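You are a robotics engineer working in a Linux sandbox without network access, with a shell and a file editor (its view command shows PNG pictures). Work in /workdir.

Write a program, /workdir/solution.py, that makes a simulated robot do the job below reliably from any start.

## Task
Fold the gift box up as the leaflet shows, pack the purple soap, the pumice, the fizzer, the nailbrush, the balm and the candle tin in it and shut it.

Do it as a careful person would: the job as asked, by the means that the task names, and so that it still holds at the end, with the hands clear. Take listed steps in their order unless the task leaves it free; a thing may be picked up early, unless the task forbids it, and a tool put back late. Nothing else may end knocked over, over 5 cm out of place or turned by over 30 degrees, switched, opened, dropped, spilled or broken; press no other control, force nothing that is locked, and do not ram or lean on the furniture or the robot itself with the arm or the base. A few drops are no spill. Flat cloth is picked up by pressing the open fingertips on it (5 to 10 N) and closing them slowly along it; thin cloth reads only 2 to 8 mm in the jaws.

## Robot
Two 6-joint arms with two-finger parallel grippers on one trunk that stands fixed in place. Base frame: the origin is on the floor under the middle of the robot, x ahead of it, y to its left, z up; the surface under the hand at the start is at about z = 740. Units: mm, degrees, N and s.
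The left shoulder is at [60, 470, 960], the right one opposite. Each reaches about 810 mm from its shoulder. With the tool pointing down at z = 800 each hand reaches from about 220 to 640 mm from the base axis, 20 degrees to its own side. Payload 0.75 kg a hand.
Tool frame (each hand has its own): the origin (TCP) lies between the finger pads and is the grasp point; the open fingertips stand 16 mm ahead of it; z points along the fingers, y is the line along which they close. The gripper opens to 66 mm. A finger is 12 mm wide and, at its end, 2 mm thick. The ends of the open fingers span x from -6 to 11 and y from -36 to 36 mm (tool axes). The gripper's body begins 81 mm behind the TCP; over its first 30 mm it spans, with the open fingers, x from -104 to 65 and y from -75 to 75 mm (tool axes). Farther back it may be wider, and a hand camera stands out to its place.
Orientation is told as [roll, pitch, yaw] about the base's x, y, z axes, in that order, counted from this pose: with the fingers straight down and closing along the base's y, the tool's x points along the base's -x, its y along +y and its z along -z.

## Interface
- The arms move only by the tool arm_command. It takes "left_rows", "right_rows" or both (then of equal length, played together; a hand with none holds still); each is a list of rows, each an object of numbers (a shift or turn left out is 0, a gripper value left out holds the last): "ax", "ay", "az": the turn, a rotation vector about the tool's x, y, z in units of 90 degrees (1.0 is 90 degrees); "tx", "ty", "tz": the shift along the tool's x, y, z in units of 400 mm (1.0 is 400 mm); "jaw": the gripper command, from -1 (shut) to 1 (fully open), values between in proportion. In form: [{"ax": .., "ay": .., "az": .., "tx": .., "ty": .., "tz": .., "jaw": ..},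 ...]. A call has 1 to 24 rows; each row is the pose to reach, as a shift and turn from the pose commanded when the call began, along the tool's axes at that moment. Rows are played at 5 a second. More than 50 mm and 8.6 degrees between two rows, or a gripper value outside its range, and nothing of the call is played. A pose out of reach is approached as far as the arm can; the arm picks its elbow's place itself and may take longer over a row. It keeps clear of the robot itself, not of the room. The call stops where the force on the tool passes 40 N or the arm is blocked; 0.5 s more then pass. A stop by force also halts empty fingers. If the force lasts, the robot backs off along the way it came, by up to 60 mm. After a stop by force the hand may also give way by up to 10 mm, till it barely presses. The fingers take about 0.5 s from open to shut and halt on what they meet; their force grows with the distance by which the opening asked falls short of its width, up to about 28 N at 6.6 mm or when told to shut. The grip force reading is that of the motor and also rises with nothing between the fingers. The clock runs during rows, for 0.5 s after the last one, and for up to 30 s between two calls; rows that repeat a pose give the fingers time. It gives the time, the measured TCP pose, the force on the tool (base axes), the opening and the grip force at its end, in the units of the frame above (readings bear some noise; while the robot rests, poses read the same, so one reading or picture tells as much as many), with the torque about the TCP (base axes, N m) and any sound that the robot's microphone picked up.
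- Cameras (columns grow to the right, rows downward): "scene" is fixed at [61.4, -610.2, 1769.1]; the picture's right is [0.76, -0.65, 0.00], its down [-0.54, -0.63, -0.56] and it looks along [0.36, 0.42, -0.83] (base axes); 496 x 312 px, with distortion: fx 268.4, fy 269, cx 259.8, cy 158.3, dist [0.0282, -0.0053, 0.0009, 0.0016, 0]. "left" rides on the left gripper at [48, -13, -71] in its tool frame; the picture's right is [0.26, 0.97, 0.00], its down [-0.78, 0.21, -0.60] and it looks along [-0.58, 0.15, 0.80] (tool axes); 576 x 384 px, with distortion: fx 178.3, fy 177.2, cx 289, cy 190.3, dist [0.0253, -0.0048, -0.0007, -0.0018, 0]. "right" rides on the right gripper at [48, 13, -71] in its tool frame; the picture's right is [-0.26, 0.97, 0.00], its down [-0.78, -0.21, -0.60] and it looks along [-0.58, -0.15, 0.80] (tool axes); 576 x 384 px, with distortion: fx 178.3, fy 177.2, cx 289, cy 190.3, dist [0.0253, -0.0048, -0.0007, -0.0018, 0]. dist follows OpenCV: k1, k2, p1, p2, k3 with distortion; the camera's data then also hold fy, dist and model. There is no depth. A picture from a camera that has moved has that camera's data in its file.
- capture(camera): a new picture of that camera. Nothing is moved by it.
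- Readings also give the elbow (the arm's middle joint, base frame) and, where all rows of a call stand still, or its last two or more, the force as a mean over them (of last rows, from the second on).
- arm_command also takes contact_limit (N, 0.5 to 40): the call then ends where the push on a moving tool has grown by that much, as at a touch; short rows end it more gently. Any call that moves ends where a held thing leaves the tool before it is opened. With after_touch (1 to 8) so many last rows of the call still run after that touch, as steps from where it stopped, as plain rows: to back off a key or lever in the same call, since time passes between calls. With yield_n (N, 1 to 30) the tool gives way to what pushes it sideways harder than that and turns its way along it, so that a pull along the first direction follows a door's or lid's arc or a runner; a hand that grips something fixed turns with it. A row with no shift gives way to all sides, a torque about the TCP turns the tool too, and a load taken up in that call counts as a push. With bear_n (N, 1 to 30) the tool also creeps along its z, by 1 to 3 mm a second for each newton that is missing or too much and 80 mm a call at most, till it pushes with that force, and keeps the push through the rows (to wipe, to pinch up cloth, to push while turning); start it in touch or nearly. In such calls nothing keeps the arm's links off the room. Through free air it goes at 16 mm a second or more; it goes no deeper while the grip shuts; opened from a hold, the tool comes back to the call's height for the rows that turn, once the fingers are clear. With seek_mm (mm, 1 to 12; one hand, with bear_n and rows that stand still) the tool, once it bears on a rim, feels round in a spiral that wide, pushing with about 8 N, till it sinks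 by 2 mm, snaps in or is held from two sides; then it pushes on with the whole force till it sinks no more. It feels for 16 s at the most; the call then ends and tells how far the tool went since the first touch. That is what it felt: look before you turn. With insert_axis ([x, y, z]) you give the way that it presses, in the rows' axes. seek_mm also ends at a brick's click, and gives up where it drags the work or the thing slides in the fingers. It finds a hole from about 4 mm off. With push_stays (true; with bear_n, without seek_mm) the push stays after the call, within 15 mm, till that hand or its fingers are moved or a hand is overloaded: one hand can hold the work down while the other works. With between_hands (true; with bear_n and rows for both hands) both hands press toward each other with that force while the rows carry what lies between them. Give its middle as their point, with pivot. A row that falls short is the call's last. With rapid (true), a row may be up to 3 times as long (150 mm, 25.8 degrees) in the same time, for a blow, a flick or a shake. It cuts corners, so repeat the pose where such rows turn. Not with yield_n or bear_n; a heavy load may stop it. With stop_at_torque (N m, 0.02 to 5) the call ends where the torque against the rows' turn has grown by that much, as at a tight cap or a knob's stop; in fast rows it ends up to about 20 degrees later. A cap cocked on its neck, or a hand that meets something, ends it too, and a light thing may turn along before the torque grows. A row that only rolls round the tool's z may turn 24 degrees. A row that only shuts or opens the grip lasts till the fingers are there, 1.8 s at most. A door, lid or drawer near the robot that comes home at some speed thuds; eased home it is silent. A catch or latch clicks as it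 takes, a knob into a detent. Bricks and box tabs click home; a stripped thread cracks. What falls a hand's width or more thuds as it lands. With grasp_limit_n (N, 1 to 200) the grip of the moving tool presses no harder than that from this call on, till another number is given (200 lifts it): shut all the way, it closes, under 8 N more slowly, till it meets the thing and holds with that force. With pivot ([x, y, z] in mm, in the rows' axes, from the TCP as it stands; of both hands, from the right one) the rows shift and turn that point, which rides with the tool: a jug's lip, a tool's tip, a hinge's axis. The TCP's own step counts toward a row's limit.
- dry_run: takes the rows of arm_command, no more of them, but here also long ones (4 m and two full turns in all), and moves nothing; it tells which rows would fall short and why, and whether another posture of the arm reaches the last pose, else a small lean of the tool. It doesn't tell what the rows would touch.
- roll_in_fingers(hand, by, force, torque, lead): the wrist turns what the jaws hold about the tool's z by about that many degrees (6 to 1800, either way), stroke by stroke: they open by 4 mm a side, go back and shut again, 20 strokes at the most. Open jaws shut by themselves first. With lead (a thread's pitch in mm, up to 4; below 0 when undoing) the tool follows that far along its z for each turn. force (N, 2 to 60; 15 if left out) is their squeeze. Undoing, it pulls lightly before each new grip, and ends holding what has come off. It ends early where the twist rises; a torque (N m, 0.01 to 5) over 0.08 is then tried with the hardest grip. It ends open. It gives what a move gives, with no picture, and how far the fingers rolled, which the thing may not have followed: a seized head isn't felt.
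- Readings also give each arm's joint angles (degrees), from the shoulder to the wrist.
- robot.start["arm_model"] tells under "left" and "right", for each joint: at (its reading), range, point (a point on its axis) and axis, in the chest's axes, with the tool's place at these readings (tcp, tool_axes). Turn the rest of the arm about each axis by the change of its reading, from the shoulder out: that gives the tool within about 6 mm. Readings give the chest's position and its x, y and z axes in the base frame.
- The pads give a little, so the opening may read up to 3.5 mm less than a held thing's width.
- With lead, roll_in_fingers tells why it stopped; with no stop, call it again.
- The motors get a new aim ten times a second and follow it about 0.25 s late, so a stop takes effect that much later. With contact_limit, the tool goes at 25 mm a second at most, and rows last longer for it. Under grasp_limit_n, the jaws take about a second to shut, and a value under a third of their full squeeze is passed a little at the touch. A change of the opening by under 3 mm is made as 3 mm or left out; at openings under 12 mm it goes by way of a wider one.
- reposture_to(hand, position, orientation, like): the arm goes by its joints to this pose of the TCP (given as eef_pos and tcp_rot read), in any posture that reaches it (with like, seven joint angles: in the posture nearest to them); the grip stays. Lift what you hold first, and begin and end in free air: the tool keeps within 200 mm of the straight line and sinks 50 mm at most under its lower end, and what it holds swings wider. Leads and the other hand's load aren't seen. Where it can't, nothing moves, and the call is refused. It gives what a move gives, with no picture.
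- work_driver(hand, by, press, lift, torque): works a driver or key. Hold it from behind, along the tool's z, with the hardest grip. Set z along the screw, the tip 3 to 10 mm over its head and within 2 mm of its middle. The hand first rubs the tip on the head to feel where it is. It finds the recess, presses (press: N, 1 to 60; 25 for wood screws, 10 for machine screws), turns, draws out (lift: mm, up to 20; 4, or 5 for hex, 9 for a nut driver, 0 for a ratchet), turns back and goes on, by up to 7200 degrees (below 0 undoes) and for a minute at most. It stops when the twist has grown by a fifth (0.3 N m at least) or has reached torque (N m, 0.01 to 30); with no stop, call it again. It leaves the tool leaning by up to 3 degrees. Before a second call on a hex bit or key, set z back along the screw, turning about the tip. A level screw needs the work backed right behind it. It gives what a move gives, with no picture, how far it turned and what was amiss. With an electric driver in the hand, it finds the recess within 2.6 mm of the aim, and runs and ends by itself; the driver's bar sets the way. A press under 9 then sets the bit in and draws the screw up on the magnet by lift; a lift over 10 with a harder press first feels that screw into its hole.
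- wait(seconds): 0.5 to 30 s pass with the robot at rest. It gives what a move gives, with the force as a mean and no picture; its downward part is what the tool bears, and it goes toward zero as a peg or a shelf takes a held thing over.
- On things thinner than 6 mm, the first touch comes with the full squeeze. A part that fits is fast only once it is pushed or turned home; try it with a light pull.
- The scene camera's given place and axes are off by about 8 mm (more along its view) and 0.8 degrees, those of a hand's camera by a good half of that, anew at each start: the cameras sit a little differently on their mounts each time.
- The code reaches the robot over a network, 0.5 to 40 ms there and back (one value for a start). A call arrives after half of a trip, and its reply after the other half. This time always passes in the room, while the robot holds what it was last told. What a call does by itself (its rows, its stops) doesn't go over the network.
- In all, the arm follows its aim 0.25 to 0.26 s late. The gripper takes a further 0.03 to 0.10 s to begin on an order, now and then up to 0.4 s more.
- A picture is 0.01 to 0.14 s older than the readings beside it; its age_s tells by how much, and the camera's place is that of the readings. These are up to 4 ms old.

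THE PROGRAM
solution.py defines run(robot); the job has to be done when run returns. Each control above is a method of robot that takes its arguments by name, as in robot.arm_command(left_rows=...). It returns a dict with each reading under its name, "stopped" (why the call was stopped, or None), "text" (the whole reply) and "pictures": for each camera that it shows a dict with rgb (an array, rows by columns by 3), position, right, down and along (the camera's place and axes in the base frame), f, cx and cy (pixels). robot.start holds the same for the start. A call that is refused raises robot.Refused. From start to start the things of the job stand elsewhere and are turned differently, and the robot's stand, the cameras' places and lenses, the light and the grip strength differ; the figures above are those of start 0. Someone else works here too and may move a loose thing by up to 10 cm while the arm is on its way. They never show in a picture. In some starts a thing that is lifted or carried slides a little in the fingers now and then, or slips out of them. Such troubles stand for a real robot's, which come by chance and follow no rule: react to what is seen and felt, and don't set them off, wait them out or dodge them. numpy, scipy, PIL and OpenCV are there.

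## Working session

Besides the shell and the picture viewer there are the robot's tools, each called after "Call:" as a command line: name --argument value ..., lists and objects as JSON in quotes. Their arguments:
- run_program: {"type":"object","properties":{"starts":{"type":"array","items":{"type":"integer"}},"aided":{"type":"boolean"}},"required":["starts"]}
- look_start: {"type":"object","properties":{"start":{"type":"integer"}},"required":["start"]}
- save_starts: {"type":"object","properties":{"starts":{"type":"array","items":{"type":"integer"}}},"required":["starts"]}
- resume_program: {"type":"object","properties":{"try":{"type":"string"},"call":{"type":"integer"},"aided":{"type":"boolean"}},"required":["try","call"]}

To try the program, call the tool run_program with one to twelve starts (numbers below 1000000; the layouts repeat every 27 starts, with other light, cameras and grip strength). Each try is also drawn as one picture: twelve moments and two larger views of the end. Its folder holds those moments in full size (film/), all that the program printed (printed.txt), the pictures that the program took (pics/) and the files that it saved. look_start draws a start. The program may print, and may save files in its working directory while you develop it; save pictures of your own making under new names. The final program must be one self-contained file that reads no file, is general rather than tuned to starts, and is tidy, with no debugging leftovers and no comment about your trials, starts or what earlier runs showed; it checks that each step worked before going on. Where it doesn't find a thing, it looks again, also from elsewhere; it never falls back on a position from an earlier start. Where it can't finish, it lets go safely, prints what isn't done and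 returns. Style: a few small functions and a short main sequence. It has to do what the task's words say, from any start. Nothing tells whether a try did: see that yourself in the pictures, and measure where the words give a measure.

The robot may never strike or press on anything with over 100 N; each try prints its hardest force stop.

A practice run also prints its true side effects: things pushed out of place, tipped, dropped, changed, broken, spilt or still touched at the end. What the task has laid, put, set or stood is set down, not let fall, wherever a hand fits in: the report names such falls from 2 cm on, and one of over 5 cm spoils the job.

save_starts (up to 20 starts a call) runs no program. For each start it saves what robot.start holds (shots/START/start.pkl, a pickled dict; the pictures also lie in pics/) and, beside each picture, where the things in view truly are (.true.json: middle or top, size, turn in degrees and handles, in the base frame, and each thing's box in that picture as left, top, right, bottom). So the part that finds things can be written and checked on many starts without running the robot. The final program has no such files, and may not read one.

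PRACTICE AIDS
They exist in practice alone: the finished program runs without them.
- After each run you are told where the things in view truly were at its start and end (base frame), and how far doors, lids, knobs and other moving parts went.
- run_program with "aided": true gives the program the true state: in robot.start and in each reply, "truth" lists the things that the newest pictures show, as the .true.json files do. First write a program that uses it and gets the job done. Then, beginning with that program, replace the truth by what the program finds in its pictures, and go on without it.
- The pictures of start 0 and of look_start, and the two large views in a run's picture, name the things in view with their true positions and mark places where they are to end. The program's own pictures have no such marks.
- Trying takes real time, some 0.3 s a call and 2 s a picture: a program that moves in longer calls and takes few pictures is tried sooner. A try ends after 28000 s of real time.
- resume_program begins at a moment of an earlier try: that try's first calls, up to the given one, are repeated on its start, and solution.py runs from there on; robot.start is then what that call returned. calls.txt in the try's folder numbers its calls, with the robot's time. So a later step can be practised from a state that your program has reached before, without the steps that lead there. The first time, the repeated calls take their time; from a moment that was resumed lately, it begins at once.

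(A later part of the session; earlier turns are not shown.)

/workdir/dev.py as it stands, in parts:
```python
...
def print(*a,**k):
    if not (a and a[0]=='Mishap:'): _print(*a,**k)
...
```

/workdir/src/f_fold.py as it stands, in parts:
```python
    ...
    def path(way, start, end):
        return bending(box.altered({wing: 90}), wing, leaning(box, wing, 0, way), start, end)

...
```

Call:
run_program --starts '[451,452,453,454,455,456,457,458,459,460,461,462]'

```text
start 451: the program ran to its end; ended at 1398 s after 810 calls; force stops 0; side effects: none; picture: runs/101_start451/film.png
truly, at the start (base frame, mm): gift box middle [409.0, -84.0, 741.0], turned 40.0 degrees; purple soap middle [590.0, 319.0, 750.0], turned -175.0 degrees; gift box inside top [408.0, -83.0, 743.0], turned 40.0 degrees; pumice middle [409.0, 332.0, 750.0], turned 27.0 degrees; fizzer middle [394.0, -422.0, 749.0], turned 0.0 degrees; nailbrush middle [323.0, -370.0, 751.0], turned -123.0 degrees; balm middle [506.0, 321.0, 749.0], turned 164.0 degrees; candle tin middle [525.0, -338.0, 749.0], turned -157.0 degrees; gift box left front ear middle [399.0, -246.0, 741.0], turned to -0.0 degrees (shut 90.0, open 0.0); gift box wall top middle [503.0, -196.0, 741.0], turned to -0.0 degrees (shut 90.0, open 0.0); gift box front wall middle [485.0, -174.0, 741.0], turned to -0.0 degrees (shut 90.0, open 0.0); gift box inner wall middle [522.0, -218.0, 741.0], turned to 0.0 degrees (shut 90.0, open 0.0); gift box left side middle [323.0, -156.0, 741.0], turned to 0.0 degrees (shut 90.0, open 0.0); gift box right front ear middle [571.0, -102.0, 741.0], turned to -0.0 degrees (shut 90.0, open 0.0); gift box lid middle [262.0, 92.0, 741.0], turned to 0.0 degrees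 (shut 90.0, open 0.0); gift box right lid wing middle [338.0, 160.0, 741.0], turned to 0.0 degrees (shut 90.0, open 0.0)
truly, at the end (base frame, mm): gift box inside top [414.0, 10.0, 743.0], turned -10.0 degrees; gift box left back ear middle [372.0, 105.0, 767.0], turned to 89.6 degrees (shut 90.0, open 0.0); gift box back wall middle [429.0, 99.0, 767.0], turned to 89.9 degrees (shut 90.0, open 0.0); gift box lid middle [415.0, 13.0, 789.0], turned to 92.2 degrees (shut 90.0, open 0.0); gift box left lid wing middle [333.0, 24.0, 769.0], turned to 89.1 degrees (shut 90.0, open 0.0); gift box left side middle [329.0, 23.0, 767.0], turned to 89.7 degrees (shut 90.0, open 0.0); gift box wall top middle [399.0, -79.0, 793.0], turned to 89.4 degrees (shut 90.0, open 0.0)
truly, parts that move: gift box left front ear turns from 90 (shut) to 0 (open) degrees: -0 at the start, -46.7 to 152.8 on the way, 89.6 at the end; gift box wall top turns from 90 (shut) to 0 (open) degrees: -0 at the start, -0.1 to 90.6 on the way, 89.4 at the end; gift box front wall turns from 90 (shut) to 0 (open) degrees: -0 at the start, -0.2 to 90.6 on the way, 89.4 at the end; gift box inner wall turns from 90 (shut) to 0 (open) degrees: 0 at the start, -0.1 to 129.6 on the way, 89.8 at the end; gift box left side turns from 90 (shut) to 0 (open) degrees: 0 at the start, 0 to 154 on the way, 89.7 at the end; gift box right front ear turns from 90 (shut) to 0 (open) degrees: -0 at the start, -30.9 to 152.3 on the way, 89.6 at the end; gift box lid turns from 90 (shut) to 0 (open) degrees: 0 at the start, -7 to 92.2 on the way, 92.2 at the end; gift box right lid wing turns from 90 (shut) to 0 (open) degrees: 0 at the start, 0 to 147.6 on the way, 88 at the end
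Mishap: stopped in row 3 (left hand): the held thing left the tool; the commanded pose is now the measured one
Mishap: the purple soap is not held well

start 452: the program ran to its end; ended at 1258 s after 720 calls; force stops 1, the hardest at 40 N; side effects: none; picture: runs/101_start452/film.png
truly, at the start (base frame, mm): gift box middle [364.0, -111.0, 741.0], turned 21.0 degrees; purple soap middle [547.0, 213.0, 750.0], turned -8.0 degrees; gift box inside top [363.0, -110.0, 743.0], turned 21.0 degrees; pumice middle [558.0, 330.0, 750.0], turned 152.0 degrees; fizzer middle [362.0, -457.0, 749.0], turned -176.0 degrees; nailbrush middle [565.0, -487.0, 751.0], turned -39.0 degrees; balm middle [543.0, 414.0, 749.0], turned 100.0 degrees; candle tin middle [576.0, -360.0, 749.0], turned 154.0 degrees; gift box right lid wing middle [375.0, 142.0, 741.0], turned to 0.0 degrees (shut 90.0, open 0.0); gift box lid middle [281.0, 102.0, 741.0], turned to -0.0 degrees (shut 90.0, open 0.0); gift box back wall middle [321.0, -2.0, 741.0], turned to -0.0 degrees (shut 90.0, open 0.0); gift box right back ear middle [426.0, 38.0, 741.0], turned to 0.0 degrees (shut 90.0, open 0.0); gift box lid flap middle [242.0, 203.0, 741.0], turned to 0.0 degrees (shut 90.0, open 0.0); gift box left lid wing middle [185.0, 69.0, 741.0], turned to 0.0 degrees (shut 90.0, open 0.0); gift box left side middle [259.0, -152.0, 741.0], turned to 0.0 degrees (shut 90.0, open 0.0); gift box left back ear middle [217.0, -43.0, 741.0], turned to 0.0 degrees (shut 90.0, open 0.0)
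truly, at the end (base frame, mm): gift box inside top [411.0, 8.0, 743.0], turned -10.0 degrees; gift box wall top middle [396.0, -81.0, 793.0], turned to 88.3 degrees (shut 90.0, open 0.0); gift box front wall middle [395.0, -85.0, 767.0], turned to 89.4 degrees (shut 90.0, open 0.0); gift box inner wall middle [396.0, -78.0, 768.0], turned to 90.9 degrees (shut 90.0, open 0.0); gift box back wall middle [427.0, 97.0, 767.0], turned to 88.4 degrees (shut 90.0, open 0.0)
truly, parts that move: gift box right lid wing turns from 90 (shut) to 0 (open) degrees: 0 at the start, 0 to 146.5 on the way, 88 at the end; gift box lid turns from 90 (shut) to 0 (open) degrees: -0 at the start, -8 to 93.9 on the way, 93.8 at the end; gift box back wall turns from 90 (shut) to 0 (open) degrees: -0 at the start, -0.3 to 88.4 on the way, 88.4 at the end; gift box right back ear turns from 90 (shut) to 0 (open) degrees: 0 at the start, -31 to 154.7 on the way, 89.3 at the end; gift box lid flap turns from 90 (shut) to 0 (open) degrees: 0 at the start, -20.1 to 140.9 on the way, 86.1 at the end; gift box left lid wing turns from 90 (shut) to 0 (open) degrees: 0 at the start, 0 to 153.1 on the way, 89.1 at the end; gift box left side turns from 90 (shut) to 0 (open) degrees: 0 at the start, 0 to 154.2 on the way, 89.8 at the end; gift box left back ear turns from 90 (shut) to 0 (open) degrees: 0 at the start, -47.8 to 153 on the way, 89.5 at the end
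Mishap: stopped in row 8 (right hand): the force on the tool passed its limit at 40 N (the readings are from after the stop); the commanded pose is now the measured one

start 453: the program ran to its end; ended at 1360 s after 757 calls; force stops 0; side effects: none; picture: runs/101_start453/film.png
truly, at the start (base frame, mm): gift box middle [377.0, -8.0, 741.0], turned -22.0 degrees; purple soap middle [313.0, 397.0, 750.0], turned 128.0 degrees; gift box inside top [377.0, -7.0, 743.0], turned -22.0 degrees; pumice middle [436.0, 478.0, 750.0], turned -94.0 degrees; fizzer middle [411.0, -372.0, 749.0], turned -151.0 degrees; nailbrush middle [730.0, -330.0, 751.0], turned 152.0 degrees; balm middle [648.0, 357.0, 749.0], turned 151.0 degrees; candle tin middle [653.0, -510.0, 749.0], turned -152.0 degrees; gift box left back ear middle [317.0, 142.0, 741.0], turned to 0.0 degrees (shut 90.0, open 0.0); gift box wall top middle [321.0, -144.0, 741.0], turned to -0.0 degrees (shut 90.0, open 0.0); gift box inner wall middle [311.0, -170.0, 741.0], turned to 0.0 degrees (shut 90.0, open 0.0); gift box front wall middle [332.0, -117.0, 741.0], turned to -0.0 degrees (shut 90.0, open 0.0); gift box back wall middle [421.0, 100.0, 741.0], turned to -0.0 degrees (shut 90.0, open 0.0); gift box left side middle [273.0, 34.0, 741.0], turned to 0.0 degrees (shut 90.0, open 0.0); gift box left lid wing middle [370.0, 246.0, 741.0], turned to 0.0 degrees (shut 90.0, open 0.0); gift box right front ear middle [436.0, -159.0, 741.0], turned to -0.0 degrees (shut 90.0, open 0.0)
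truly, at the end (base frame, mm): gift box back wall middle [427.0, 94.0, 767.0], turned to 88.3 degrees (shut 90.0, open 0.0); gift box wall top middle [394.0, -84.0, 793.0], turned to 88.6 degrees (shut 90.0, open 0.0); gift box front wall middle [393.0, -87.0, 767.0], turned to 89.4 degrees (shut 90.0, open 0.0); gift box inner wall middle [395.0, -80.0, 768.0], turned to 90.6 degrees (shut 90.0, open 0.0)
truly, parts that move: gift box left back ear turns from 90 (shut) to 0 (open) degrees: 0 at the start, -43.4 to 152.6 on the way, 89.5 at the end; gift box wall top turns from 90 (shut) to 0 (open) degrees: -0 at the start, -0.1 to 89.2 on the way, 88.6 at the end; gift box inner wall turns from 90 (shut) to 0 (open) degrees: 0 at the start, 0 to 130.2 on the way, 90.6 at the end; gift box front wall turns from 90 (shut) to 0 (open) degrees: -0 at the start, -0.2 to 90.6 on the way, 89.4 at the end; gift box back wall turns from 90 (shut) to 0 (open) degrees: -0 at the start, -0.6 to 88.3 on the way, 88.3 at the end; gift box left side turns from 90 (shut) to 0 (open) degrees: 0 at the start, 0 to 153 on the way, 89.5 at the end; gift box left lid wing turns from 90 (shut) to 0 (open) degrees: 0 at the start, 0 to 152.5 on the way, 88.7 at the end; gift box right front ear turns from 90 (shut) to 0 (open) degrees: -0 at the start, -30.8 to 155.7 on the way, 89.6 at the end
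Mishap: the nailbrush is not held well

start 454: the program ran to its end; ended at 1785 s after 1091 calls; force stops 0; side effects: none; picture: runs/101_start454/film.png
truly, at the start (base frame, mm): gift box middle [478.0, -2.0, 741.0], turned 16.0 degrees; purple soap middle [373.0, 434.0, 750.0], turned 21.0 degrees; gift box inside top [477.0, -1.0, 743.0], turned 16.0 degrees; pumice middle [659.0, 154.0, 750.0], turned 66.0 degrees; fizzer middle [483.0, -289.0, 749.0], turned -60.0 degrees; nailbrush middle [493.0, -457.0, 751.0], turned 162.0 degrees; balm middle [668.0, 279.0, 749.0], turned -42.0 degrees; candle tin middle [612.0, -432.0, 749.0], turned -168.0 degrees; gift box left front ear middle [402.0, -146.0, 741.0], turned to -0.0 degrees (shut 90.0, open 0.0); gift box inner wall middle [525.0, -170.0, 741.0], turned to 0.0 degrees (shut 90.0, open 0.0); gift box wall top middle [517.0, -143.0, 741.0], turned to -0.0 degrees (shut 90.0, open 0.0); gift box left side middle [370.0, -33.0, 741.0], turned to 0.0 degrees (shut 90.0, open 0.0); gift box front wall middle [509.0, -115.0, 741.0], turned to -0.0 degrees (shut 90.0, open 0.0); gift box right front ear middle [617.0, -85.0, 741.0], turned to -0.0 degrees (shut 90.0, open 0.0); gift box left back ear middle [338.0, 80.0, 741.0], turned to 0.0 degrees (shut 90.0, open 0.0); gift box right side middle [586.0, 28.0, 741.0], turned to 0.0 degrees (shut 90.0, open 0.0)
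truly, at the end (base frame, mm): gift box inside top [402.0, 4.0, 743.0], turned -10.0 degrees; gift box wall top middle [386.0, -85.0, 793.0], turned to 86.9 degrees (shut 90.0, open 0.0); gift box front wall middle [386.0, -88.0, 767.0], turned to 89.4 degrees (shut 90.0, open 0.0); gift box inner wall middle [387.0, -81.0, 768.0], turned to 92.3 degrees (shut 90.0, open 0.0); gift box back wall middle [418.0, 93.0, 767.0], turned to 88.2 degrees (shut 90.0, open 0.0)
truly, parts that move: gift box left front ear turns from 90 (shut) to 0 (open) degrees: -0 at the start, -46.1 to 152.9 on the way, 89.6 at the end; gift box inner wall turns from 90 (shut) to 0 (open) degrees: 0 at the start, 0 to 130.1 on the way, 92.3 at the end; gift box wall top turns from 90 (shut) to 0 (open) degrees: -0 at the start, -0 to 87.7 on the way, 86.9 at the end; gift box left side turns from 90 (shut) to 0 (open) degrees: 0 at the start, 0 to 153.9 on the way, 89.6 at the end; gift box front wall turns from 90 (shut) to 0 (open) degrees: -0 at the start, -0.2 to 90.6 on the way, 89.4 at the end; gift box right front ear turns from 90 (shut) to 0 (open) degrees: -0 at the start, -31.6 to 153.6 on the way, 89.6 at the end; gift box left back ear turns from 90 (shut) to 0 (open) degrees: 0 at the start, -46.4 to 152.6 on the way, 89.8 at the end; gift box right side turns from 90 (shut) to 0 (open) degrees: 0 at the start, 0 to 149.9 on the way, 89.1 at the end
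Mishap: the pumice is not held well
Mishap: the pumice is not held well
Mishap: the pumice does not lie where it did
Mishap: the pumice does not lie where it did
Mishap: the pumice does not lie where it did
Mishap: the pumice does not lie where it did
Mishap: could not put aside the pumice
Mishap: the pumice does not lie where it did

start 455: the program ran to its end; ended at 1321 s after 749 calls; force stops 0; side effects: none; picture: runs/101_start455/film.png
truly, at the start (base frame, mm): gift box middle [393.0, -47.0, 741.0], turned 14.0 degrees; purple soap middle [537.0, 235.0, 750.0], turned -164.0 degrees; gift box inside top [392.0, -46.0, 743.0], turned 14.0 degrees; pumice middle [439.0, 488.0, 750.0], turned -139.0 degrees; fizzer middle [634.0, -313.0, 749.0], turned 151.0 degrees; nailbrush middle [547.0, -304.0, 751.0], turned 4.0 degrees; balm middle [486.0, 337.0, 749.0], turned -56.0 degrees; candle tin middle [662.0, -427.0, 749.0], turned -30.0 degrees; gift box front wall middle [420.0, -161.0, 741.0], turned to -0.0 degrees (shut 90.0, open 0.0); gift box wall top middle [427.0, -189.0, 741.0], turned to -0.0 degrees (shut 90.0, open 0.0); gift box inner wall middle [434.0, -217.0, 741.0], turned to -0.0 degrees (shut 90.0, open 0.0); gift box left front ear middle [312.0, -188.0, 741.0], turned to -0.0 degrees (shut 90.0, open 0.0); gift box left side middle [284.0, -74.0, 741.0], turned to 0.0 degrees (shut 90.0, open 0.0); gift box right front ear middle [529.0, -135.0, 741.0], turned to -0.0 degrees (shut 90.0, open 0.0); gift box right side middle [502.0, -20.0, 741.0], turned to 0.0 degrees (shut 90.0, open 0.0); gift box lid middle [338.0, 176.0, 741.0], turned to 0.0 degrees (shut 90.0, open 0.0)
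truly, at the end (base frame, mm): gift box wall top middle [395.0, -82.0, 793.0], turned to 86.8 degrees (shut 90.0, open 0.0); gift box back wall middle [427.0, 96.0, 767.0], turned to 87.9 degrees (shut 90.0, open 0.0); gift box front wall middle [394.0, -85.0, 767.0], turned to 89.4 degrees (shut 90.0, open 0.0); gift box inner wall middle [396.0, -78.0, 768.0], turned to 92.3 degrees (shut 90.0, open 0.0)
truly, parts that move: gift box front wall turns from 90 (shut) to 0 (open) degrees: -0 at the start, -0.3 to 90.6 on the way, 89.4 at the end; gift box wall top turns from 90 (shut) to 0 (open) degrees: -0 at the start, -0.1 to 88.4 on the way, 86.8 at the end; gift box inner wall turns from 90 (shut) to 0 (open) degrees: -0 at the start, -0 to 129.1 on the way, 92.3 at the end; gift box left front ear turns from 90 (shut) to 0 (open) degrees: -0 at the start, -42.7 to 153.8 on the way, 89.6 at the end; gift box left side turns from 90 (shut) to 0 (open) degrees: 0 at the start, 0 to 152.8 on the way, 89.1 at the end; gift box right front ear turns from 90 (shut) to 0 (open) degrees: -0 at the start, -30 to 153.4 on the way, 89.6 at the end; gift box right side turns from 90 (shut) to 0 (open) degrees: 0 at the start, 0 to 149.4 on the way, 89.1 at the end; gift box lid turns from 90 (shut) to 0 (open) degrees: 0 at the start, -7.5 to 94.2 on the way, 94.2 at the end

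start 456: the program ran to its end; ended at 1748 s after 994 calls; force stops 0; side effects: none; picture: runs/101_start456/film.png
truly, at the start (base frame, mm): gift box middle [343.0, 85.0, 741.0], turned -173.0 degrees; purple soap middle [550.0, 518.0, 750.0], turned 18.0 degrees; gift box inside top [344.0, 83.0, 743.0], turned -173.0 degrees; pumice middle [442.0, 331.0, 750.0], turned 11.0 degrees; fizzer middle [288.0, -316.0, 749.0], turned 93.0 degrees; nailbrush middle [541.0, -317.0, 751.0], turned 138.0 degrees; balm middle [592.0, 297.0, 749.0], turned 79.0 degrees; candle tin middle [416.0, -317.0, 749.0], turned 3.0 degrees; gift box lid middle [372.0, -143.0, 741.0], turned to 0.0 degrees (shut 90.0, open 0.0); gift box back wall middle [358.0, -31.0, 741.0], turned to -0.0 degrees (shut 90.0, open 0.0); gift box right lid wing middle [271.0, -159.0, 741.0], turned to 0.0 degrees (shut 90.0, open 0.0); gift box wall top middle [325.0, 230.0, 741.0], turned to -0.0 degrees (shut 90.0, open 0.0); gift box front wall middle [329.0, 201.0, 741.0], turned to -0.0 degrees (shut 90.0, open 0.0); gift box inner wall middle [322.0, 258.0, 741.0], turned to 0.0 degrees (shut 90.0, open 0.0); gift box right back ear middle [247.0, -45.0, 741.0], turned to 0.0 degrees (shut 90.0, open 0.0); gift box left front ear middle [440.0, 215.0, 741.0], turned to -0.0 degrees (shut 90.0, open 0.0)
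truly, at the end (base frame, mm): gift box middle [377.0, 109.0, 741.0], turned -165.0 degrees; purple soap middle [386.0, 134.0, 753.0], turned 106.0 degrees; gift box inside top [377.0, 107.0, 743.0], turned -165.0 degrees; pumice middle [330.0, 120.0, 753.0], turned 107.0 degrees; fizzer middle [344.0, 49.0, 752.0], turned 114.0 degrees; nailbrush middle [399.0, 61.0, 754.0], turned 106.0 degrees; balm middle [428.0, 148.0, 752.0], turned 8.0 degrees; candle tin middle [445.0, 77.0, 752.0], turned 80.0 degrees; gift box wall top middle [354.0, 194.0, 792.0], turned to 91.1 degrees (shut 90.0, open 0.0); gift box lid flap middle [437.0, -110.0, 917.0], turned to 81.3 degrees (shut 90.0, open 0.0); gift box front wall middle [353.0, 198.0, 767.0], turned to 89.4 degrees (shut 90.0, open 0.0); gift box inner wall middle [355.0, 191.0, 767.0], turned to 88.1 degrees (shut 90.0, open 0.0); gift box right lid wing middle [342.0, -83.0, 847.0], turned to 85.3 degrees (shut 90.0, open 0.0); gift box lid middle [427.0, -74.0, 833.0], turned to 27.3 degrees (shut 90.0, open 0.0); gift box left side middle [461.0, 132.0, 767.0], turned to 89.5 degrees (shut 90.0, open 0.0); gift box right side middle [293.0, 86.0, 767.0], turned to 89.5 degrees (shut 90.0, open 0.0)
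truly, parts that move: gift box lid turns from 90 (shut) to 0 (open) degrees: 0 at the start, -2.5 to 60.2 on the way, 27.3 at the end; gift box back wall turns from 90 (shut) to 0 (open) degrees: -0 at the start, -0.6 to 74.6 on the way, 69.5 at the end; gift box right lid wing turns from 90 (shut) to 0 (open) degrees: 0 at the start, 0 to 152.8 on the way, 85.3 at the end; gift box wall top turns from 90 (shut) to 0 (open) degrees: -0 at the start, -0.1 to 92.6 on the way, 91.1 at the end; gift box front wall turns from 90 (shut) to 0 (open) degrees: -0 at the start, -0.2 to 90.6 on the way, 89.4 at the end; gift box inner wall turns from 90 (shut) to 0 (open) degrees: 0 at the start, 0 to 130.5 on the way, 88.1 at the end; gift box right back ear turns from 90 (shut) to 0 (open) degrees: 0 at the start, -50.4 to 153.5 on the way, 109.2 at the end; gift box left front ear turns from 90 (shut) to 0 (open) degrees: -0 at the start, -32 to 154 on the way, 89.6 at the end
Mishap: the box is not to be seen
Mishap: the box does not lie as it did
Mishap: could not shut the lid
Not done: shut box

start 457: the program ran to its end; ended at 1406 s after 789 calls; force stops 0; side effects: none; picture: runs/101_start457/film.png
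truly, at the start (base frame, mm): gift box middle [416.0, -7.0, 741.0], turned 18.0 degrees; purple soap middle [675.0, 417.0, 750.0], turned -86.0 degrees; gift box inside top [416.0, -5.0, 743.0], turned 18.0 degrees; pumice middle [538.0, 305.0, 750.0], turned -53.0 degrees; fizzer middle [347.0, -353.0, 749.0], turned 145.0 degrees; nailbrush middle [657.0, -403.0, 751.0], turned -157.0 degrees; balm middle [478.0, 441.0, 749.0], turned -140.0 degrees; candle tin middle [480.0, -314.0, 749.0], turned 41.0 degrees; gift box back wall middle [380.0, 104.0, 741.0], turned to -0.0 degrees (shut 90.0, open 0.0); gift box lid middle [345.0, 211.0, 741.0], turned to 0.0 degrees (shut 90.0, open 0.0); gift box right lid wing middle [440.0, 246.0, 741.0], turned to 0.0 degrees (shut 90.0, open 0.0); gift box right back ear middle [486.0, 139.0, 741.0], turned to 0.0 degrees (shut 90.0, open 0.0); gift box left lid wing middle [247.0, 182.0, 741.0], turned to 0.0 degrees (shut 90.0, open 0.0); gift box left back ear middle [273.0, 69.0, 741.0], turned to 0.0 degrees (shut 90.0, open 0.0); gift box lid flap middle [311.0, 313.0, 741.0], turned to 0.0 degrees (shut 90.0, open 0.0); gift box left front ear middle [347.0, -154.0, 741.0], turned to -0.0 degrees (shut 90.0, open 0.0)
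truly, at the end (base frame, mm): gift box wall top middle [387.0, -85.0, 793.0], turned to 87.4 degrees (shut 90.0, open 0.0); gift box back wall middle [419.0, 93.0, 767.0], turned to 88.1 degrees (shut 90.0, open 0.0); gift box front wall middle [386.0, -89.0, 767.0], turned to 89.4 degrees (shut 90.0, open 0.0); gift box inner wall middle [387.0, -82.0, 768.0], turned to 91.8 degrees (shut 90.0, open 0.0)
truly, parts that move: gift box back wall turns from 90 (shut) to 0 (open) degrees: -0 at the start, -0.5 to 88.1 on the way, 88.1 at the end; gift box lid turns from 90 (shut) to 0 (open) degrees: 0 at the start, -6.1 to 94 on the way, 94 at the end; gift box right lid wing turns from 90 (shut) to 0 (open) degrees: 0 at the start, 0 to 149 on the way, 88 at the end; gift box right back ear turns from 90 (shut) to 0 (open) degrees: 0 at the start, -31.8 to 153 on the way, 89.8 at the end; gift box left lid wing turns from 90 (shut) to 0 (open) degrees: 0 at the start, 0 to 154.2 on the way, 89.4 at the end; gift box left back ear turns from 90 (shut) to 0 (open) degrees: 0 at the start, -44.6 to 152.9 on the way, 89.8 at the end; gift box lid flap turns from 90 (shut) to 0 (open) degrees: 0 at the start, -20 to 140.5 on the way, 85.8 at the end; gift box left front ear turns from 90 (shut) to 0 (open) degrees: -0 at the start, -44.2 to 153.1 on the way, 89.6 at the end

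start 458: the program ran to its end; ended at 1256 s after 701 calls; force stops 0; side effects: none; picture: runs/101_start458/film.png
truly, at the start (base frame, mm): gift box middle [421.0, -27.0, 741.0], turned -172.0 degrees; purple soap middle [391.0, 335.0, 750.0], turned -131.0 degrees; gift box inside top [421.0, -29.0, 743.0], turned -172.0 degrees; pumice middle [683.0, 271.0, 750.0], turned 43.0 degrees; fizzer middle [328.0, -386.0, 749.0], turned -83.0 degrees; nailbrush middle [516.0, -476.0, 751.0], turned -75.0 degrees; candle tin middle [612.0, -482.0, 749.0], turned -34.0 degrees; gift box right lid wing middle [354.0, -272.0, 741.0], turned to 0.0 degrees (shut 90.0, open 0.0); gift box lid middle [454.0, -254.0, 741.0], turned to 0.0 degrees (shut 90.0, open 0.0); gift box right back ear middle [327.0, -159.0, 741.0], turned to 0.0 degrees (shut 90.0, open 0.0); gift box back wall middle [438.0, -143.0, 741.0], turned to -0.0 degrees (shut 90.0, open 0.0); gift box right front ear middle [293.0, 73.0, 741.0], turned to -0.0 degrees (shut 90.0, open 0.0); gift box lid flap middle [470.0, -360.0, 741.0], turned to 0.0 degrees (shut 90.0, open 0.0); gift box inner wall middle [395.0, 145.0, 741.0], turned to 0.0 degrees (shut 90.0, open 0.0); gift box wall top middle [399.0, 117.0, 741.0], turned to -0.0 degrees (shut 90.0, open 0.0); gift box front wall middle [404.0, 89.0, 741.0], turned to -0.0 degrees (shut 90.0, open 0.0)
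truly, at the end (base frame, mm): gift box inside top [395.0, -12.0, 743.0], turned -169.0 degrees; gift box wall top middle [378.0, 77.0, 793.0], turned to 86.9 degrees (shut 90.0, open 0.0); gift box back wall middle [411.0, -101.0, 767.0], turned to 88.0 degrees (shut 90.0, open 0.0); gift box front wall middle [378.0, 80.0, 767.0], turned to 89.4 degrees (shut 90.0, open 0.0); gift box inner wall middle [379.0, 73.0, 768.0], turned to 92.3 degrees (shut 90.0, open 0.0)
truly, parts that move: gift box right lid wing turns from 90 (shut) to 0 (open) degrees: 0 at the start, 0 to 152.5 on the way, 88.6 at the end; gift box lid turns from 90 (shut) to 0 (open) degrees: 0 at the start, -8.1 to 94.2 on the way, 94.2 at the end; gift box right back ear turns from 90 (shut) to 0 (open) degrees: 0 at the start, -43 to 152.2 on the way, 89.5 at the end; gift box back wall turns from 90 (shut) to 0 (open) degrees: -0 at the start, -0.6 to 88 on the way, 88 at the end; gift box right front ear turns from 90 (shut) to 0 (open) degrees: -0 at the start, -42.6 to 153.1 on the way, 89.6 at the end; gift box lid flap turns from 90 (shut) to 0 (open) degrees: 0 at the start, -21.5 to 140.8 on the way, 85.6 at the end; gift box inner wall turns from 90 (shut) to 0 (open) degrees: 0 at the start, 0 to 129 on the way, 92.3 at the end; gift box wall top turns from 90 (shut) to 0 (open) degrees: -0 at the start, -0.1 to 89 on the way, 86.9 at the end
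Mishap: the fizzer is not held well

start 459: the program ran to its end; ended at 1340 s after 745 calls; force stops 0; side effects: none; picture: runs/101_start459/film.png
truly, at the start (base frame, mm): gift box middle [390.0, 13.0, 741.0], turned 12.0 degrees; purple soap middle [550.0, 255.0, 750.0], turned 81.0 degrees; gift box inside top [389.0, 14.0, 743.0], turned 12.0 degrees; pumice middle [572.0, 496.0, 750.0], turned 145.0 degrees; fizzer middle [681.0, -171.0, 749.0], turned 29.0 degrees; nailbrush middle [674.0, -369.0, 751.0], turned 100.0 degrees; balm middle [423.0, 543.0, 749.0], turned 128.0 degrees; candle tin middle [529.0, -372.0, 749.0], turned -107.0 degrees; gift box back wall middle [365.0, 127.0, 741.0], turned to -0.0 degrees (shut 90.0, open 0.0); gift box left back ear middle [256.0, 104.0, 741.0], turned to 0.0 degrees (shut 90.0, open 0.0); gift box lid middle [342.0, 237.0, 741.0], turned to 0.0 degrees (shut 90.0, open 0.0); gift box left lid wing middle [242.0, 219.0, 741.0], turned to 0.0 degrees (shut 90.0, open 0.0); gift box right back ear middle [475.0, 150.0, 741.0], turned to 0.0 degrees (shut 90.0, open 0.0); gift box left side middle [280.0, -11.0, 741.0], turned to 0.0 degrees (shut 90.0, open 0.0); gift box right lid wing middle [441.0, 261.0, 741.0], turned to 0.0 degrees (shut 90.0, open 0.0); gift box lid flap middle [320.0, 342.0, 741.0], turned to 0.0 degrees (shut 90.0, open 0.0)
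truly, at the end (base frame, mm): gift box inside top [410.0, -3.0, 743.0], turned -10.0 degrees; gift box wall top middle [394.0, -92.0, 793.0], turned to 87.3 degrees (shut 90.0, open 0.0); gift box front wall middle [394.0, -95.0, 767.0], turned to 89.4 degrees (shut 90.0, open 0.0)
truly, parts that move: gift box back wall turns from 90 (shut) to 0 (open) degrees: -0 at the start, -0.7 to 88.7 on the way, 88.7 at the end; gift box left back ear turns from 90 (shut) to 0 (open) degrees: 0 at the start, -44.4 to 152.7 on the way, 89.5 at the end; gift box lid turns from 90 (shut) to 0 (open) degrees: 0 at the start, -6.7 to 93.5 on the way, 93.4 at the end; gift box left lid wing turns from 90 (shut) to 0 (open) degrees: 0 at the start, 0 to 153.5 on the way, 89.3 at the end; gift box right back ear turns from 90 (shut) to 0 (open) degrees: 0 at the start, -32.3 to 153.9 on the way, 88.8 at the end; gift box left side turns from 90 (shut) to 0 (open) degrees: 0 at the start, 0 to 153.2 on the way, 89.3 at the end; gift box right lid wing turns from 90 (shut) to 0 (open) degrees: 0 at the start, 0 to 148.5 on the way, 88 at the end; gift box lid flap turns from 90 (shut) to 0 (open) degrees: 0 at the start, -20.1 to 141 on the way, 86.6 at the end

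start 460: the program ran to its end; ended at 1360 s after 748 calls; force stops 0; side effects: none; picture: runs/101_start460/film.png
truly, at the start (base frame, mm): gift box middle [373.0, -4.0, 741.0], turned 37.0 degrees; purple soap middle [493.0, 334.0, 750.0], turned 136.0 degrees; gift box inside top [372.0, -3.0, 743.0], turned 37.0 degrees; pumice middle [632.0, 357.0, 750.0], turned 140.0 degrees; fizzer middle [334.0, -420.0, 749.0], turned -132.0 degrees; nailbrush middle [441.0, -279.0, 751.0], turned 27.0 degrees; balm middle [538.0, 241.0, 749.0], turned 61.0 degrees; candle tin middle [639.0, -426.0, 749.0], turned -173.0 degrees; gift box left front ear middle [353.0, -165.0, 741.0], turned to -0.0 degrees (shut 90.0, open 0.0); gift box back wall middle [303.0, 90.0, 741.0], turned to -0.0 degrees (shut 90.0, open 0.0); gift box left side middle [283.0, -71.0, 741.0], turned to 0.0 degrees (shut 90.0, open 0.0); gift box right back ear middle [393.0, 157.0, 741.0], turned to 0.0 degrees (shut 90.0, open 0.0); gift box front wall middle [443.0, -98.0, 741.0], turned to -0.0 degrees (shut 90.0, open 0.0); gift box wall top middle [460.0, -121.0, 741.0], turned to -0.0 degrees (shut 90.0, open 0.0); gift box lid middle [236.0, 180.0, 741.0], turned to -0.0 degrees (shut 90.0, open 0.0); gift box right side middle [463.0, 63.0, 741.0], turned to -0.0 degrees (shut 90.0, open 0.0)
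truly, at the end (base frame, mm): gift box inside top [406.0, 10.0, 743.0], turned -9.0 degrees; gift box left back ear middle [362.0, 104.0, 767.0], turned to 90.1 degrees (shut 90.0, open 0.0); gift box back wall middle [420.0, 99.0, 767.0], turned to 88.1 degrees (shut 90.0, open 0.0); gift box lid middle [407.0, 14.0, 789.0], turned to 94.1 degrees (shut 90.0, open 0.0); gift box left lid wing middle [325.0, 25.0, 769.0], turned to 88.2 degrees (shut 90.0, open 0.0); gift box left side middle [320.0, 22.0, 767.0], turned to 89.6 degrees (shut 90.0, open 0.0)
truly, parts that move: gift box left front ear turns from 90 (shut) to 0 (open) degrees: -0 at the start, -44.8 to 153.5 on the way, 89.6 at the end; gift box back wall turns from 90 (shut) to 0 (open) degrees: -0 at the start, -1.4 to 88.1 on the way, 88.1 at the end; gift box left side turns from 90 (shut) to 0 (open) degrees: 0 at the start, 0 to 153.4 on the way, 89.6 at the end; gift box right back ear turns from 90 (shut) to 0 (open) degrees: 0 at the start, -32.7 to 153.2 on the way, 90.1 at the end; gift box front wall turns from 90 (shut) to 0 (open) degrees: -0 at the start, -0.2 to 90.6 on the way, 89.4 at the end; gift box wall top turns from 90 (shut) to 0 (open) degrees: -0 at the start, -0.1 to 91.3 on the way, 89.8 at the end; gift box lid turns from 90 (shut) to 0 (open) degrees: -0 at the start, -6.9 to 94.1 on the way, 94.1 at the end; gift box right side turns from 90 (shut) to 0 (open) degrees: -0 at the start, -0 to 150.1 on the way, 89.6 at the end

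start 461: the program ran to its end; ended at 1515 s after 1026 calls; force stops 0; side effects: none; picture: runs/101_start461/film.png
truly, at the start (base frame, mm): gift box middle [474.0, -18.0, 741.0], turned 4.0 degrees; purple soap middle [344.0, 392.0, 750.0], turned -41.0 degrees; gift box inside top [474.0, -16.0, 743.0], turned 4.0 degrees; pumice middle [665.0, 307.0, 750.0], turned -17.0 degrees; fizzer middle [360.0, -296.0, 749.0], turned 33.0 degrees; nailbrush middle [480.0, -372.0, 751.0], turned -58.0 degrees; balm middle [708.0, 427.0, 749.0], turned -127.0 degrees; candle tin middle [495.0, -525.0, 749.0], turned 144.0 degrees; gift box left front ear middle [370.0, -142.0, 741.0], turned to -0.0 degrees (shut 90.0, open 0.0); gift box left side middle [362.0, -25.0, 741.0], turned to 0.0 degrees (shut 90.0, open 0.0); gift box front wall middle [482.0, -135.0, 741.0], turned to -0.0 degrees (shut 90.0, open 0.0); gift box wall top middle [484.0, -164.0, 741.0], turned to -0.0 degrees (shut 90.0, open 0.0); gift box inner wall middle [485.0, -192.0, 741.0], turned to 0.0 degrees (shut 90.0, open 0.0); gift box left back ear middle [355.0, 92.0, 741.0], turned to 0.0 degrees (shut 90.0, open 0.0); gift box right front ear middle [593.0, -128.0, 741.0], turned to -0.0 degrees (shut 90.0, open 0.0); gift box back wall middle [467.0, 99.0, 741.0], turned to -0.0 degrees (shut 90.0, open 0.0)
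truly, at the end (base frame, mm): gift box middle [408.0, -4.0, 741.0], turned -10.0 degrees; purple soap middle [405.0, 35.0, 753.0], turned -102.0 degrees; gift box inside top [408.0, -2.0, 743.0], turned -10.0 degrees; pumice middle [461.0, 30.0, 753.0], turned 79.0 degrees; fizzer middle [351.0, -495.0, 749.0], turned -1.0 degrees; nailbrush middle [480.0, -372.0, 751.0], turned -58.0 degrees; balm middle [536.0, 468.0, 759.0], turned -111.0 degrees; candle tin middle [495.0, -525.0, 749.0], turned 144.0 degrees; gift box lid flap middle [457.0, 274.0, 868.0], turned to 80.3 degrees (shut 90.0, open 0.0); gift box left lid wing middle [363.0, 213.0, 826.0], turned to 89.3 degrees (shut 90.0, open 0.0); gift box lid middle [445.0, 205.0, 807.0], turned to -1.3 degrees (shut 90.0, open 0.0); gift box right lid wing middle [526.0, 184.0, 826.0], turned to 85.6 degrees (shut 90.0, open 0.0); gift box wall top middle [393.0, -91.0, 793.0], turned to 86.9 degrees (shut 90.0, open 0.0); gift box front wall middle [392.0, -95.0, 767.0], turned to 89.4 degrees (shut 90.0, open 0.0); gift box left back ear middle [366.0, 94.0, 767.0], turned to 88.7 degrees (shut 90.0, open 0.0); gift box inner wall middle [393.0, -88.0, 768.0], turned to 92.3 degrees (shut 90.0, open 0.0)
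truly, parts that move: gift box left front ear turns from 90 (shut) to 0 (open) degrees: -0 at the start, -42.1 to 153.5 on the way, 89.6 at the end; gift box left side turns from 90 (shut) to 0 (open) degrees: 0 at the start, 0 to 152.7 on the way, 89.4 at the end; gift box front wall turns from 90 (shut) to 0 (open) degrees: -0 at the start, -0.2 to 90.6 on the way, 89.4 at the end; gift box wall top turns from 90 (shut) to 0 (open) degrees: -0 at the start, -0.1 to 88.7 on the way, 86.9 at the end; gift box inner wall turns from 90 (shut) to 0 (open) degrees: 0 at the start, 0 to 132.6 on the way, 92.3 at the end; gift box left back ear turns from 90 (shut) to 0 (open) degrees: 0 at the start, -42.5 to 152.7 on the way, 88.7 at the end; gift box right front ear turns from 90 (shut) to 0 (open) degrees: -0 at the start, -30.9 to 154.1 on the way, 89.6 at the end; gift box back wall turns from 90 (shut) to 0 (open) degrees: -0 at the start, -0.6 to 31.3 on the way, 29.3 at the end
Mishap: stopped in row 8 (left hand): the held thing left the tool; the commanded pose is now the measured one
Mishap: the balm does not lie where it did
Mishap: the balm does not lie where it did
Mishap: the balm does not lie where it did
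Mishap: the balm does not lie where it did
Mishap: the balm does not lie where it did
Mishap: the balm does not lie where it did
Mishap: could not pack the balm
Mishap: could not pack the balm
Mishap: the balm does not lie where it did
Mishap: the balm does not lie where it did
Mishap: the balm does not lie where it did
Mishap: the balm does not lie where it did
Mishap: the balm does not lie where it did
Mishap: the balm does not lie where it did
Mishap: the balm does not lie where it did
Mishap: could not pack the balm
Mishap: could not pack the balm
Not done: pack things, shut box

start 462: the program ran to its end; ended at 1370 s after 781 calls; force stops 0; side effects: none; picture: runs/101_start462/film.png
truly, at the start (base frame, mm): gift box middle [406.0, -24.0, 741.0], turned 26.0 degrees; purple soap middle [375.0, 402.0, 750.0], turned 12.0 degrees; gift box inside top [405.0, -22.0, 743.0], turned 26.0 degrees; pumice middle [665.0, 451.0, 750.0], turned 70.0 degrees; fizzer middle [601.0, -268.0, 749.0], turned 37.0 degrees; nailbrush middle [692.0, -348.0, 751.0], turned 19.0 degrees; balm middle [535.0, 282.0, 749.0], turned 16.0 degrees; gift box lid middle [305.0, 182.0, 741.0], turned to -0.0 degrees (shut 90.0, open 0.0); gift box back wall middle [354.0, 81.0, 741.0], turned to -0.0 degrees (shut 90.0, open 0.0); gift box left lid wing middle [212.0, 140.0, 741.0], turned to 0.0 degrees (shut 90.0, open 0.0); gift box right lid wing middle [395.0, 230.0, 741.0], turned to 0.0 degrees (shut 90.0, open 0.0); gift box left back ear middle [254.0, 32.0, 741.0], turned to 0.0 degrees (shut 90.0, open 0.0); gift box right back ear middle [455.0, 130.0, 741.0], turned to 0.0 degrees (shut 90.0, open 0.0); gift box lid flap middle [258.0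, 278.0, 741.0], turned to 0.0 degrees (shut 90.0, open 0.0); gift box left side middle [305.0, -73.0, 741.0], turned to 0.0 degrees (shut 90.0, open 0.0); gift box right side middle [507.0, 25.0, 741.0], turned to -0.0 degrees (shut 90.0, open 0.0)
truly, at the end (base frame, mm): gift box inside top [408.0, 2.0, 743.0], turned -10.0 degrees; gift box wall top middle [393.0, -87.0, 793.0], turned to 87.8 degrees (shut 90.0, open 0.0); gift box back wall middle [424.0, 92.0, 767.0], turned to 87.8 degrees (shut 90.0, open 0.0); gift box front wall middle [392.0, -90.0, 767.0], turned to 89.4 degrees (shut 90.0, open 0.0); gift box inner wall middle [394.0, -83.0, 768.0], turned to 91.4 degrees (shut 90.0, open 0.0)
truly, parts that move: gift box lid turns from 90 (shut) to 0 (open) degrees: -0 at the start, -9.9 to 94.3 on the way, 94.3 at the end; gift box back wall turns from 90 (shut) to 0 (open) degrees: -0 at the start, -1.1 to 87.8 on the way, 87.8 at the end; gift box left lid wing turns from 90 (shut) to 0 (open) degrees: 0 at the start, 0 to 153.1 on the way, 89 at the end; gift box right lid wing turns from 90 (shut) to 0 (open) degrees: 0 at the start, 0 to 146 on the way, 88 at the end; gift box left back ear turns from 90 (shut) to 0 (open) degrees: 0 at the start, -40.2 to 152.7 on the way, 89.6 at the end; gift box right back ear turns from 90 (shut) to 0 (open) degrees: 0 at the start, -31.7 to 153.7 on the way, 89.8 at the end; gift box lid flap turns from 90 (shut) to 0 (open) degrees: 0 at the start, -20.2 to 141.2 on the way, 85.4 at the end; gift box left side turns from 90 (shut) to 0 (open) degrees: 0 at the start, 0 to 152 on the way, 89.3 at the end
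Mishap: the pumice is not held well
```

```bash
cd /workdir; cat runs/101_start456/printed.txt | head; ls runs/101_start456/film; python3 - <<'E'
import glob,os
for r in ('456','461','454'):
    F=sorted((f for f in glob.glob('/workdir/runs/101_start%s/pics/*.png'%r) if not os.path.basename(f).startswith('000_')),key=lambda f:int(os.path.basename(f).split('_')[0]))
    C=[l.split() for l in open('/workdir/runs/101_start%s/calls.txt'%r) if 'capture' in l]
    print(r,len(F),len(C),' '.join('%d:%s%s'%(i+1,c[1].split('.')[0],os.path.basename(F[i]).split('_')[1][0]) for i,c in enumerate(C) if i<len(F) and (i>70 if r!='454' else i<60)))
E
sed -n '/^Item\b/,/^def find_box/p' src/d_sight.py | head -120; grep -n "TUMBLED" src/*.py
```

```text
Mishap: the box is not to be seen
Mishap: the box does not lie as it did
Mishap: could not shut the lid
Not done: shut box
00_0s.png
01_49s.png
02_109s.png
03_165s.png
04_257s.png
05_401s.png
06_613s.png
07_801s.png
08_994s.png
09_1162s.png
10_1434s.png
11_1748s.png
456 179 179 72:637r 73:642l 74:698r 75:699r 76:713l 77:713r 78:722r 79:746r 80:755l 81:759r 82:792l 83:792r 84:798l 85:803r 86:830l 87:830r 88:839l 89:850l 90:854r 91:883l 92:883r 93:892l 94:899l 95:904r 96:931l 97:931r 98:936l 99:946l 100:959l 101:967l 102:971l 103:986l 104:995l 105:1003l 106:1019l 107:1028l 108:1039l 109:1057l 110:1066l 111:1077r 112:1094r 113:1103r 114:1112r 115:1131r 116:1140r 117:1157r 118:1179r 119:1188r 120:1203r 121:1225l 122:1253l 123:1253r 124:1265l 125:1266r 126:1270l 127:1271r 128:1285r 129:1305l 130:1312l 131:1313r 132:1327l 133:1328r 134:1332l 135:1332r 136:1338l 137:1353l 138:1380l 139:1380r 140:1394l 141:1395r 142:1402l 143:1402r 144:1413l 145:1425l 146:1434l 147:1451l 148:1456l 149:1457r 150:1464r 151:1485l 152:1512l 153:1512r 154:1525l 155:1525r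 156:1532l 157:1532r 158:1540l 159:1555l 160:1583l 161:1583r 162:1598l 163:1599r 164:1605l 165:1606r 166:1617l 167:1629l 168:1639l 169:1655l 170:1661l 171:1661r 172:1669r 173:1690l 174:1718l 175:1718r 176:1730l 177:1731r 178:1737l 179:1737r
461 301 301 72:611r 73:665l 74:666l 75:680l 76:680r 77:690l 78:714l 79:722r 80:726l 81:758l 82:758r 83:773r 84:777l 85:807l 86:807r 87:811r 88:815l 89:842l 90:842r 91:852r 92:856l 93:885l 94:885r 95:891l 96:901l 97:914l 98:920l 99:921r 100:926l 101:946l 102:955l 103:966l 104:986l 105:994l 106:1004l 107:1020l 108:1026l 109:1026r 110:1029l 111:1029r 112:1032l 113:1032r 114:1036l 115:1036r 116:1040l 117:1040r 118:1045l 119:1045r 120:1053l 121:1057l 122:1062l 123:1062r 124:1065l 125:1065r 126:1068l 127:1068r 128:1072l 129:1072r 130:1076l 131:1076r 132:1081l 133:1081r 134:1089l 135:1093l 136:1098l 137:1098r 138:1101l 139:1101r 140:1104l 141:1104r 142:1108l 143:1108r 144:1113l 145:1113r 146:1118l 147:1118r 148:1126l 149:1130l 150:1134l 151:1135r 152:1137l 153:1137r 154:1140l 155:1140r 156:1144l 157:1145r 158:1149l 159:1149r 160:1154l 161:1154r 162:1162l 163:1166l 164:1170l 165:1170r 166:1173l 167:1173r 168:1176l 169:1176r 170:1181l 171:1181r 172:1185l 173:1185r 174:1190l 175:1190r 176:1198l 177:1202l 178:1207l 179:1207r 180:1210l 181:1210r 182:1212l 183:1213r 184:1217l 185:1217r 186:1221l 187:1221r 188:1226l 189:1226r 190:1234l 191:1238l 192:1243l 193:1243r 194:1246l 195:1246r 196:1249l 197:1249r 198:1253l 199:1253r 200:1257l 201:1257r 202:1262l 203:1262r 204:1270l 205:1274l 206:1279l 207:1279r 208:1282l 209:1282r 210:1285l 211:1285r 212:1289l 213:1289r 214:1294l 215:1294r 216:1298l 217:1298r 218:1306l 219:1310l 220:1315l 221:1315r 222:1319l 223:1319r 224:1322l 225:1322r 226:1326l 227:1326r 228:1330l 229:1330r 230:1335l 231:1335r 232:1343l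 233:1347l 234:1352l 235:1352r 236:1355l 237:1355r 238:1358l 239:1358r 240:1362l 241:1362r 242:1366l 243:1366r 244:1371l 245:1371r 246:1379l 247:1383l 248:1387l 249:1387r 250:1390l 251:1390r 252:1393l 253:1393r 254:1397l 255:1397r 256:1401l 257:1402r 258:1406l 259:1406r 260:1414l 261:1418l 262:1423l 263:1423r 264:1426l 265:1426r 266:1428l 267:1429r 268:1433l 269:1433r 270:1437l 271:1437r 272:1442l 273:1442r 274:1450l 275:1454l 276:1458l 277:1459r 278:1461l 279:1461r 280:1464l 281:1464r 282:1468l 283:1468r 284:1473l 285:1473r 286:1477l 287:1478r 288:1485l 289:1489l 290:1494l 291:1494r 292:1497l 293:1497r 294:1500l 295:1500r 296:1504l 297:1504r 298:1508l 299:1508r 300:1513l 301:1513r
454 281 281 1:4l 2:5r 3:7l 4:7r 5:9l 6:9r 7:12l 8:12r 9:15l 10:15r 11:19l 12:19r 13:24l 14:24r 15:28l 16:28r 17:32l 18:32r 19:37l 20:38r 21:43l 22:43r 23:50l 24:50r 25:60l 26:86l 27:101l 28:109l 29:116l 30:118l 31:133l 32:139l 33:139r 34:143l 35:143r 36:146l 37:146r 38:149l 39:149r 40:153l 41:153r 42:158l 43:158r 44:163l 45:163r 46:166l 47:166r 48:172l 49:172r 50:179l 51:179r 52:192r 53:195r 54:200l 55:201r 56:204l 57:204r 58:207l 59:207r 60:210l
Item = namedtuple("Item", "outline height patches hue tolerance depth")
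ITEMS = {
    "pumice": Item(block(66, 42), 21, [block(65, 41)], (-0.27, -0.10), 0.11, 15),
    "purple soap": Item(block(62, 44), 20, [block(17, 44, -22.5), block(17, 44, 22.5)], (-0.08, 0.32), 0.21, 13),
    "balm": Item(disc(40), 19, [disc(40)], (-0.27, -0.10), 0.11, 3),
    "nailbrush": Item(block(72, 30), 23, [block(66, 26)], (-0.22, -0.28), 0.11, 7),
    "candle tin": Item(disc(50), 19, [disc(49)], [(-0.15, -0.59), (-0.26, -0.51)], 0.13, 3),
    "fizzer": Item(disc(44), 19, [disc(45)], (-0.56, 0.12), 0.19, 13),
}
BRUSH_HUES = [(-0.22, -0.28), (-0.14, -0.43), (-0.02, -0.55), (0.11, -0.62)]
TUMBLED = {"nailbrush": [Item(block(72, 30), 26, [block(72, 27)], BRUSH_HUES, 0.09, 20)]}
WOOD = (0.01, -0.34)


def is_round(item):
    return len(item.outline) > 4


def grid(low, high, cell, height=0):
    axes = np.arange(low[0], high[0], float(cell)), np.arange(low[1], high[1], float(cell)), [TABLE + height]
    return np.stack(np.meshgrid(*axes, indexing="ij"), -1)[:, :, 0]


def stencil(shapes, cell, reach):
    """Convex shapes drawn round the middle of a square of a plan's cells."""
    half = int(reach / cell)
    image = np.zeros((2 * half + 1, 2 * half + 1), np.float32)
    for points in shapes:
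        cv2.fillConvexPoly(image, cv2.convexHull(np.int32(16 * (half + points[:, 1::-1] / cell))), 1, shift=4)
    return image


def best_match(plan, points, stencils):
    """The best score of the stencils, given by their turn, anywhere on a plan, and that place."""
    best = []
    for yaw, image in stencils.items():
        fits = cv2.filter2D(np.float32(plan), -1, image, borderType=cv2.BORDER_CONSTANT)
        best.append((fits.max(), on_table(*points[np.unravel_index(fits.argmax(), fits.shape)][:2], yaw)))
    return max(best, key=lambda b: b[0])


def find_box(pictures, box):
src/d_sight.py:303:TUMBLED = {"nailbrush": [Item(block(72, 30), 26, [block(72, 27)], BRUSH_HUES, 0.09, 20)]}
src/e_look.py:114:            for item in [ITEMS[name], *TUMBLED.get(name, [])]:
```

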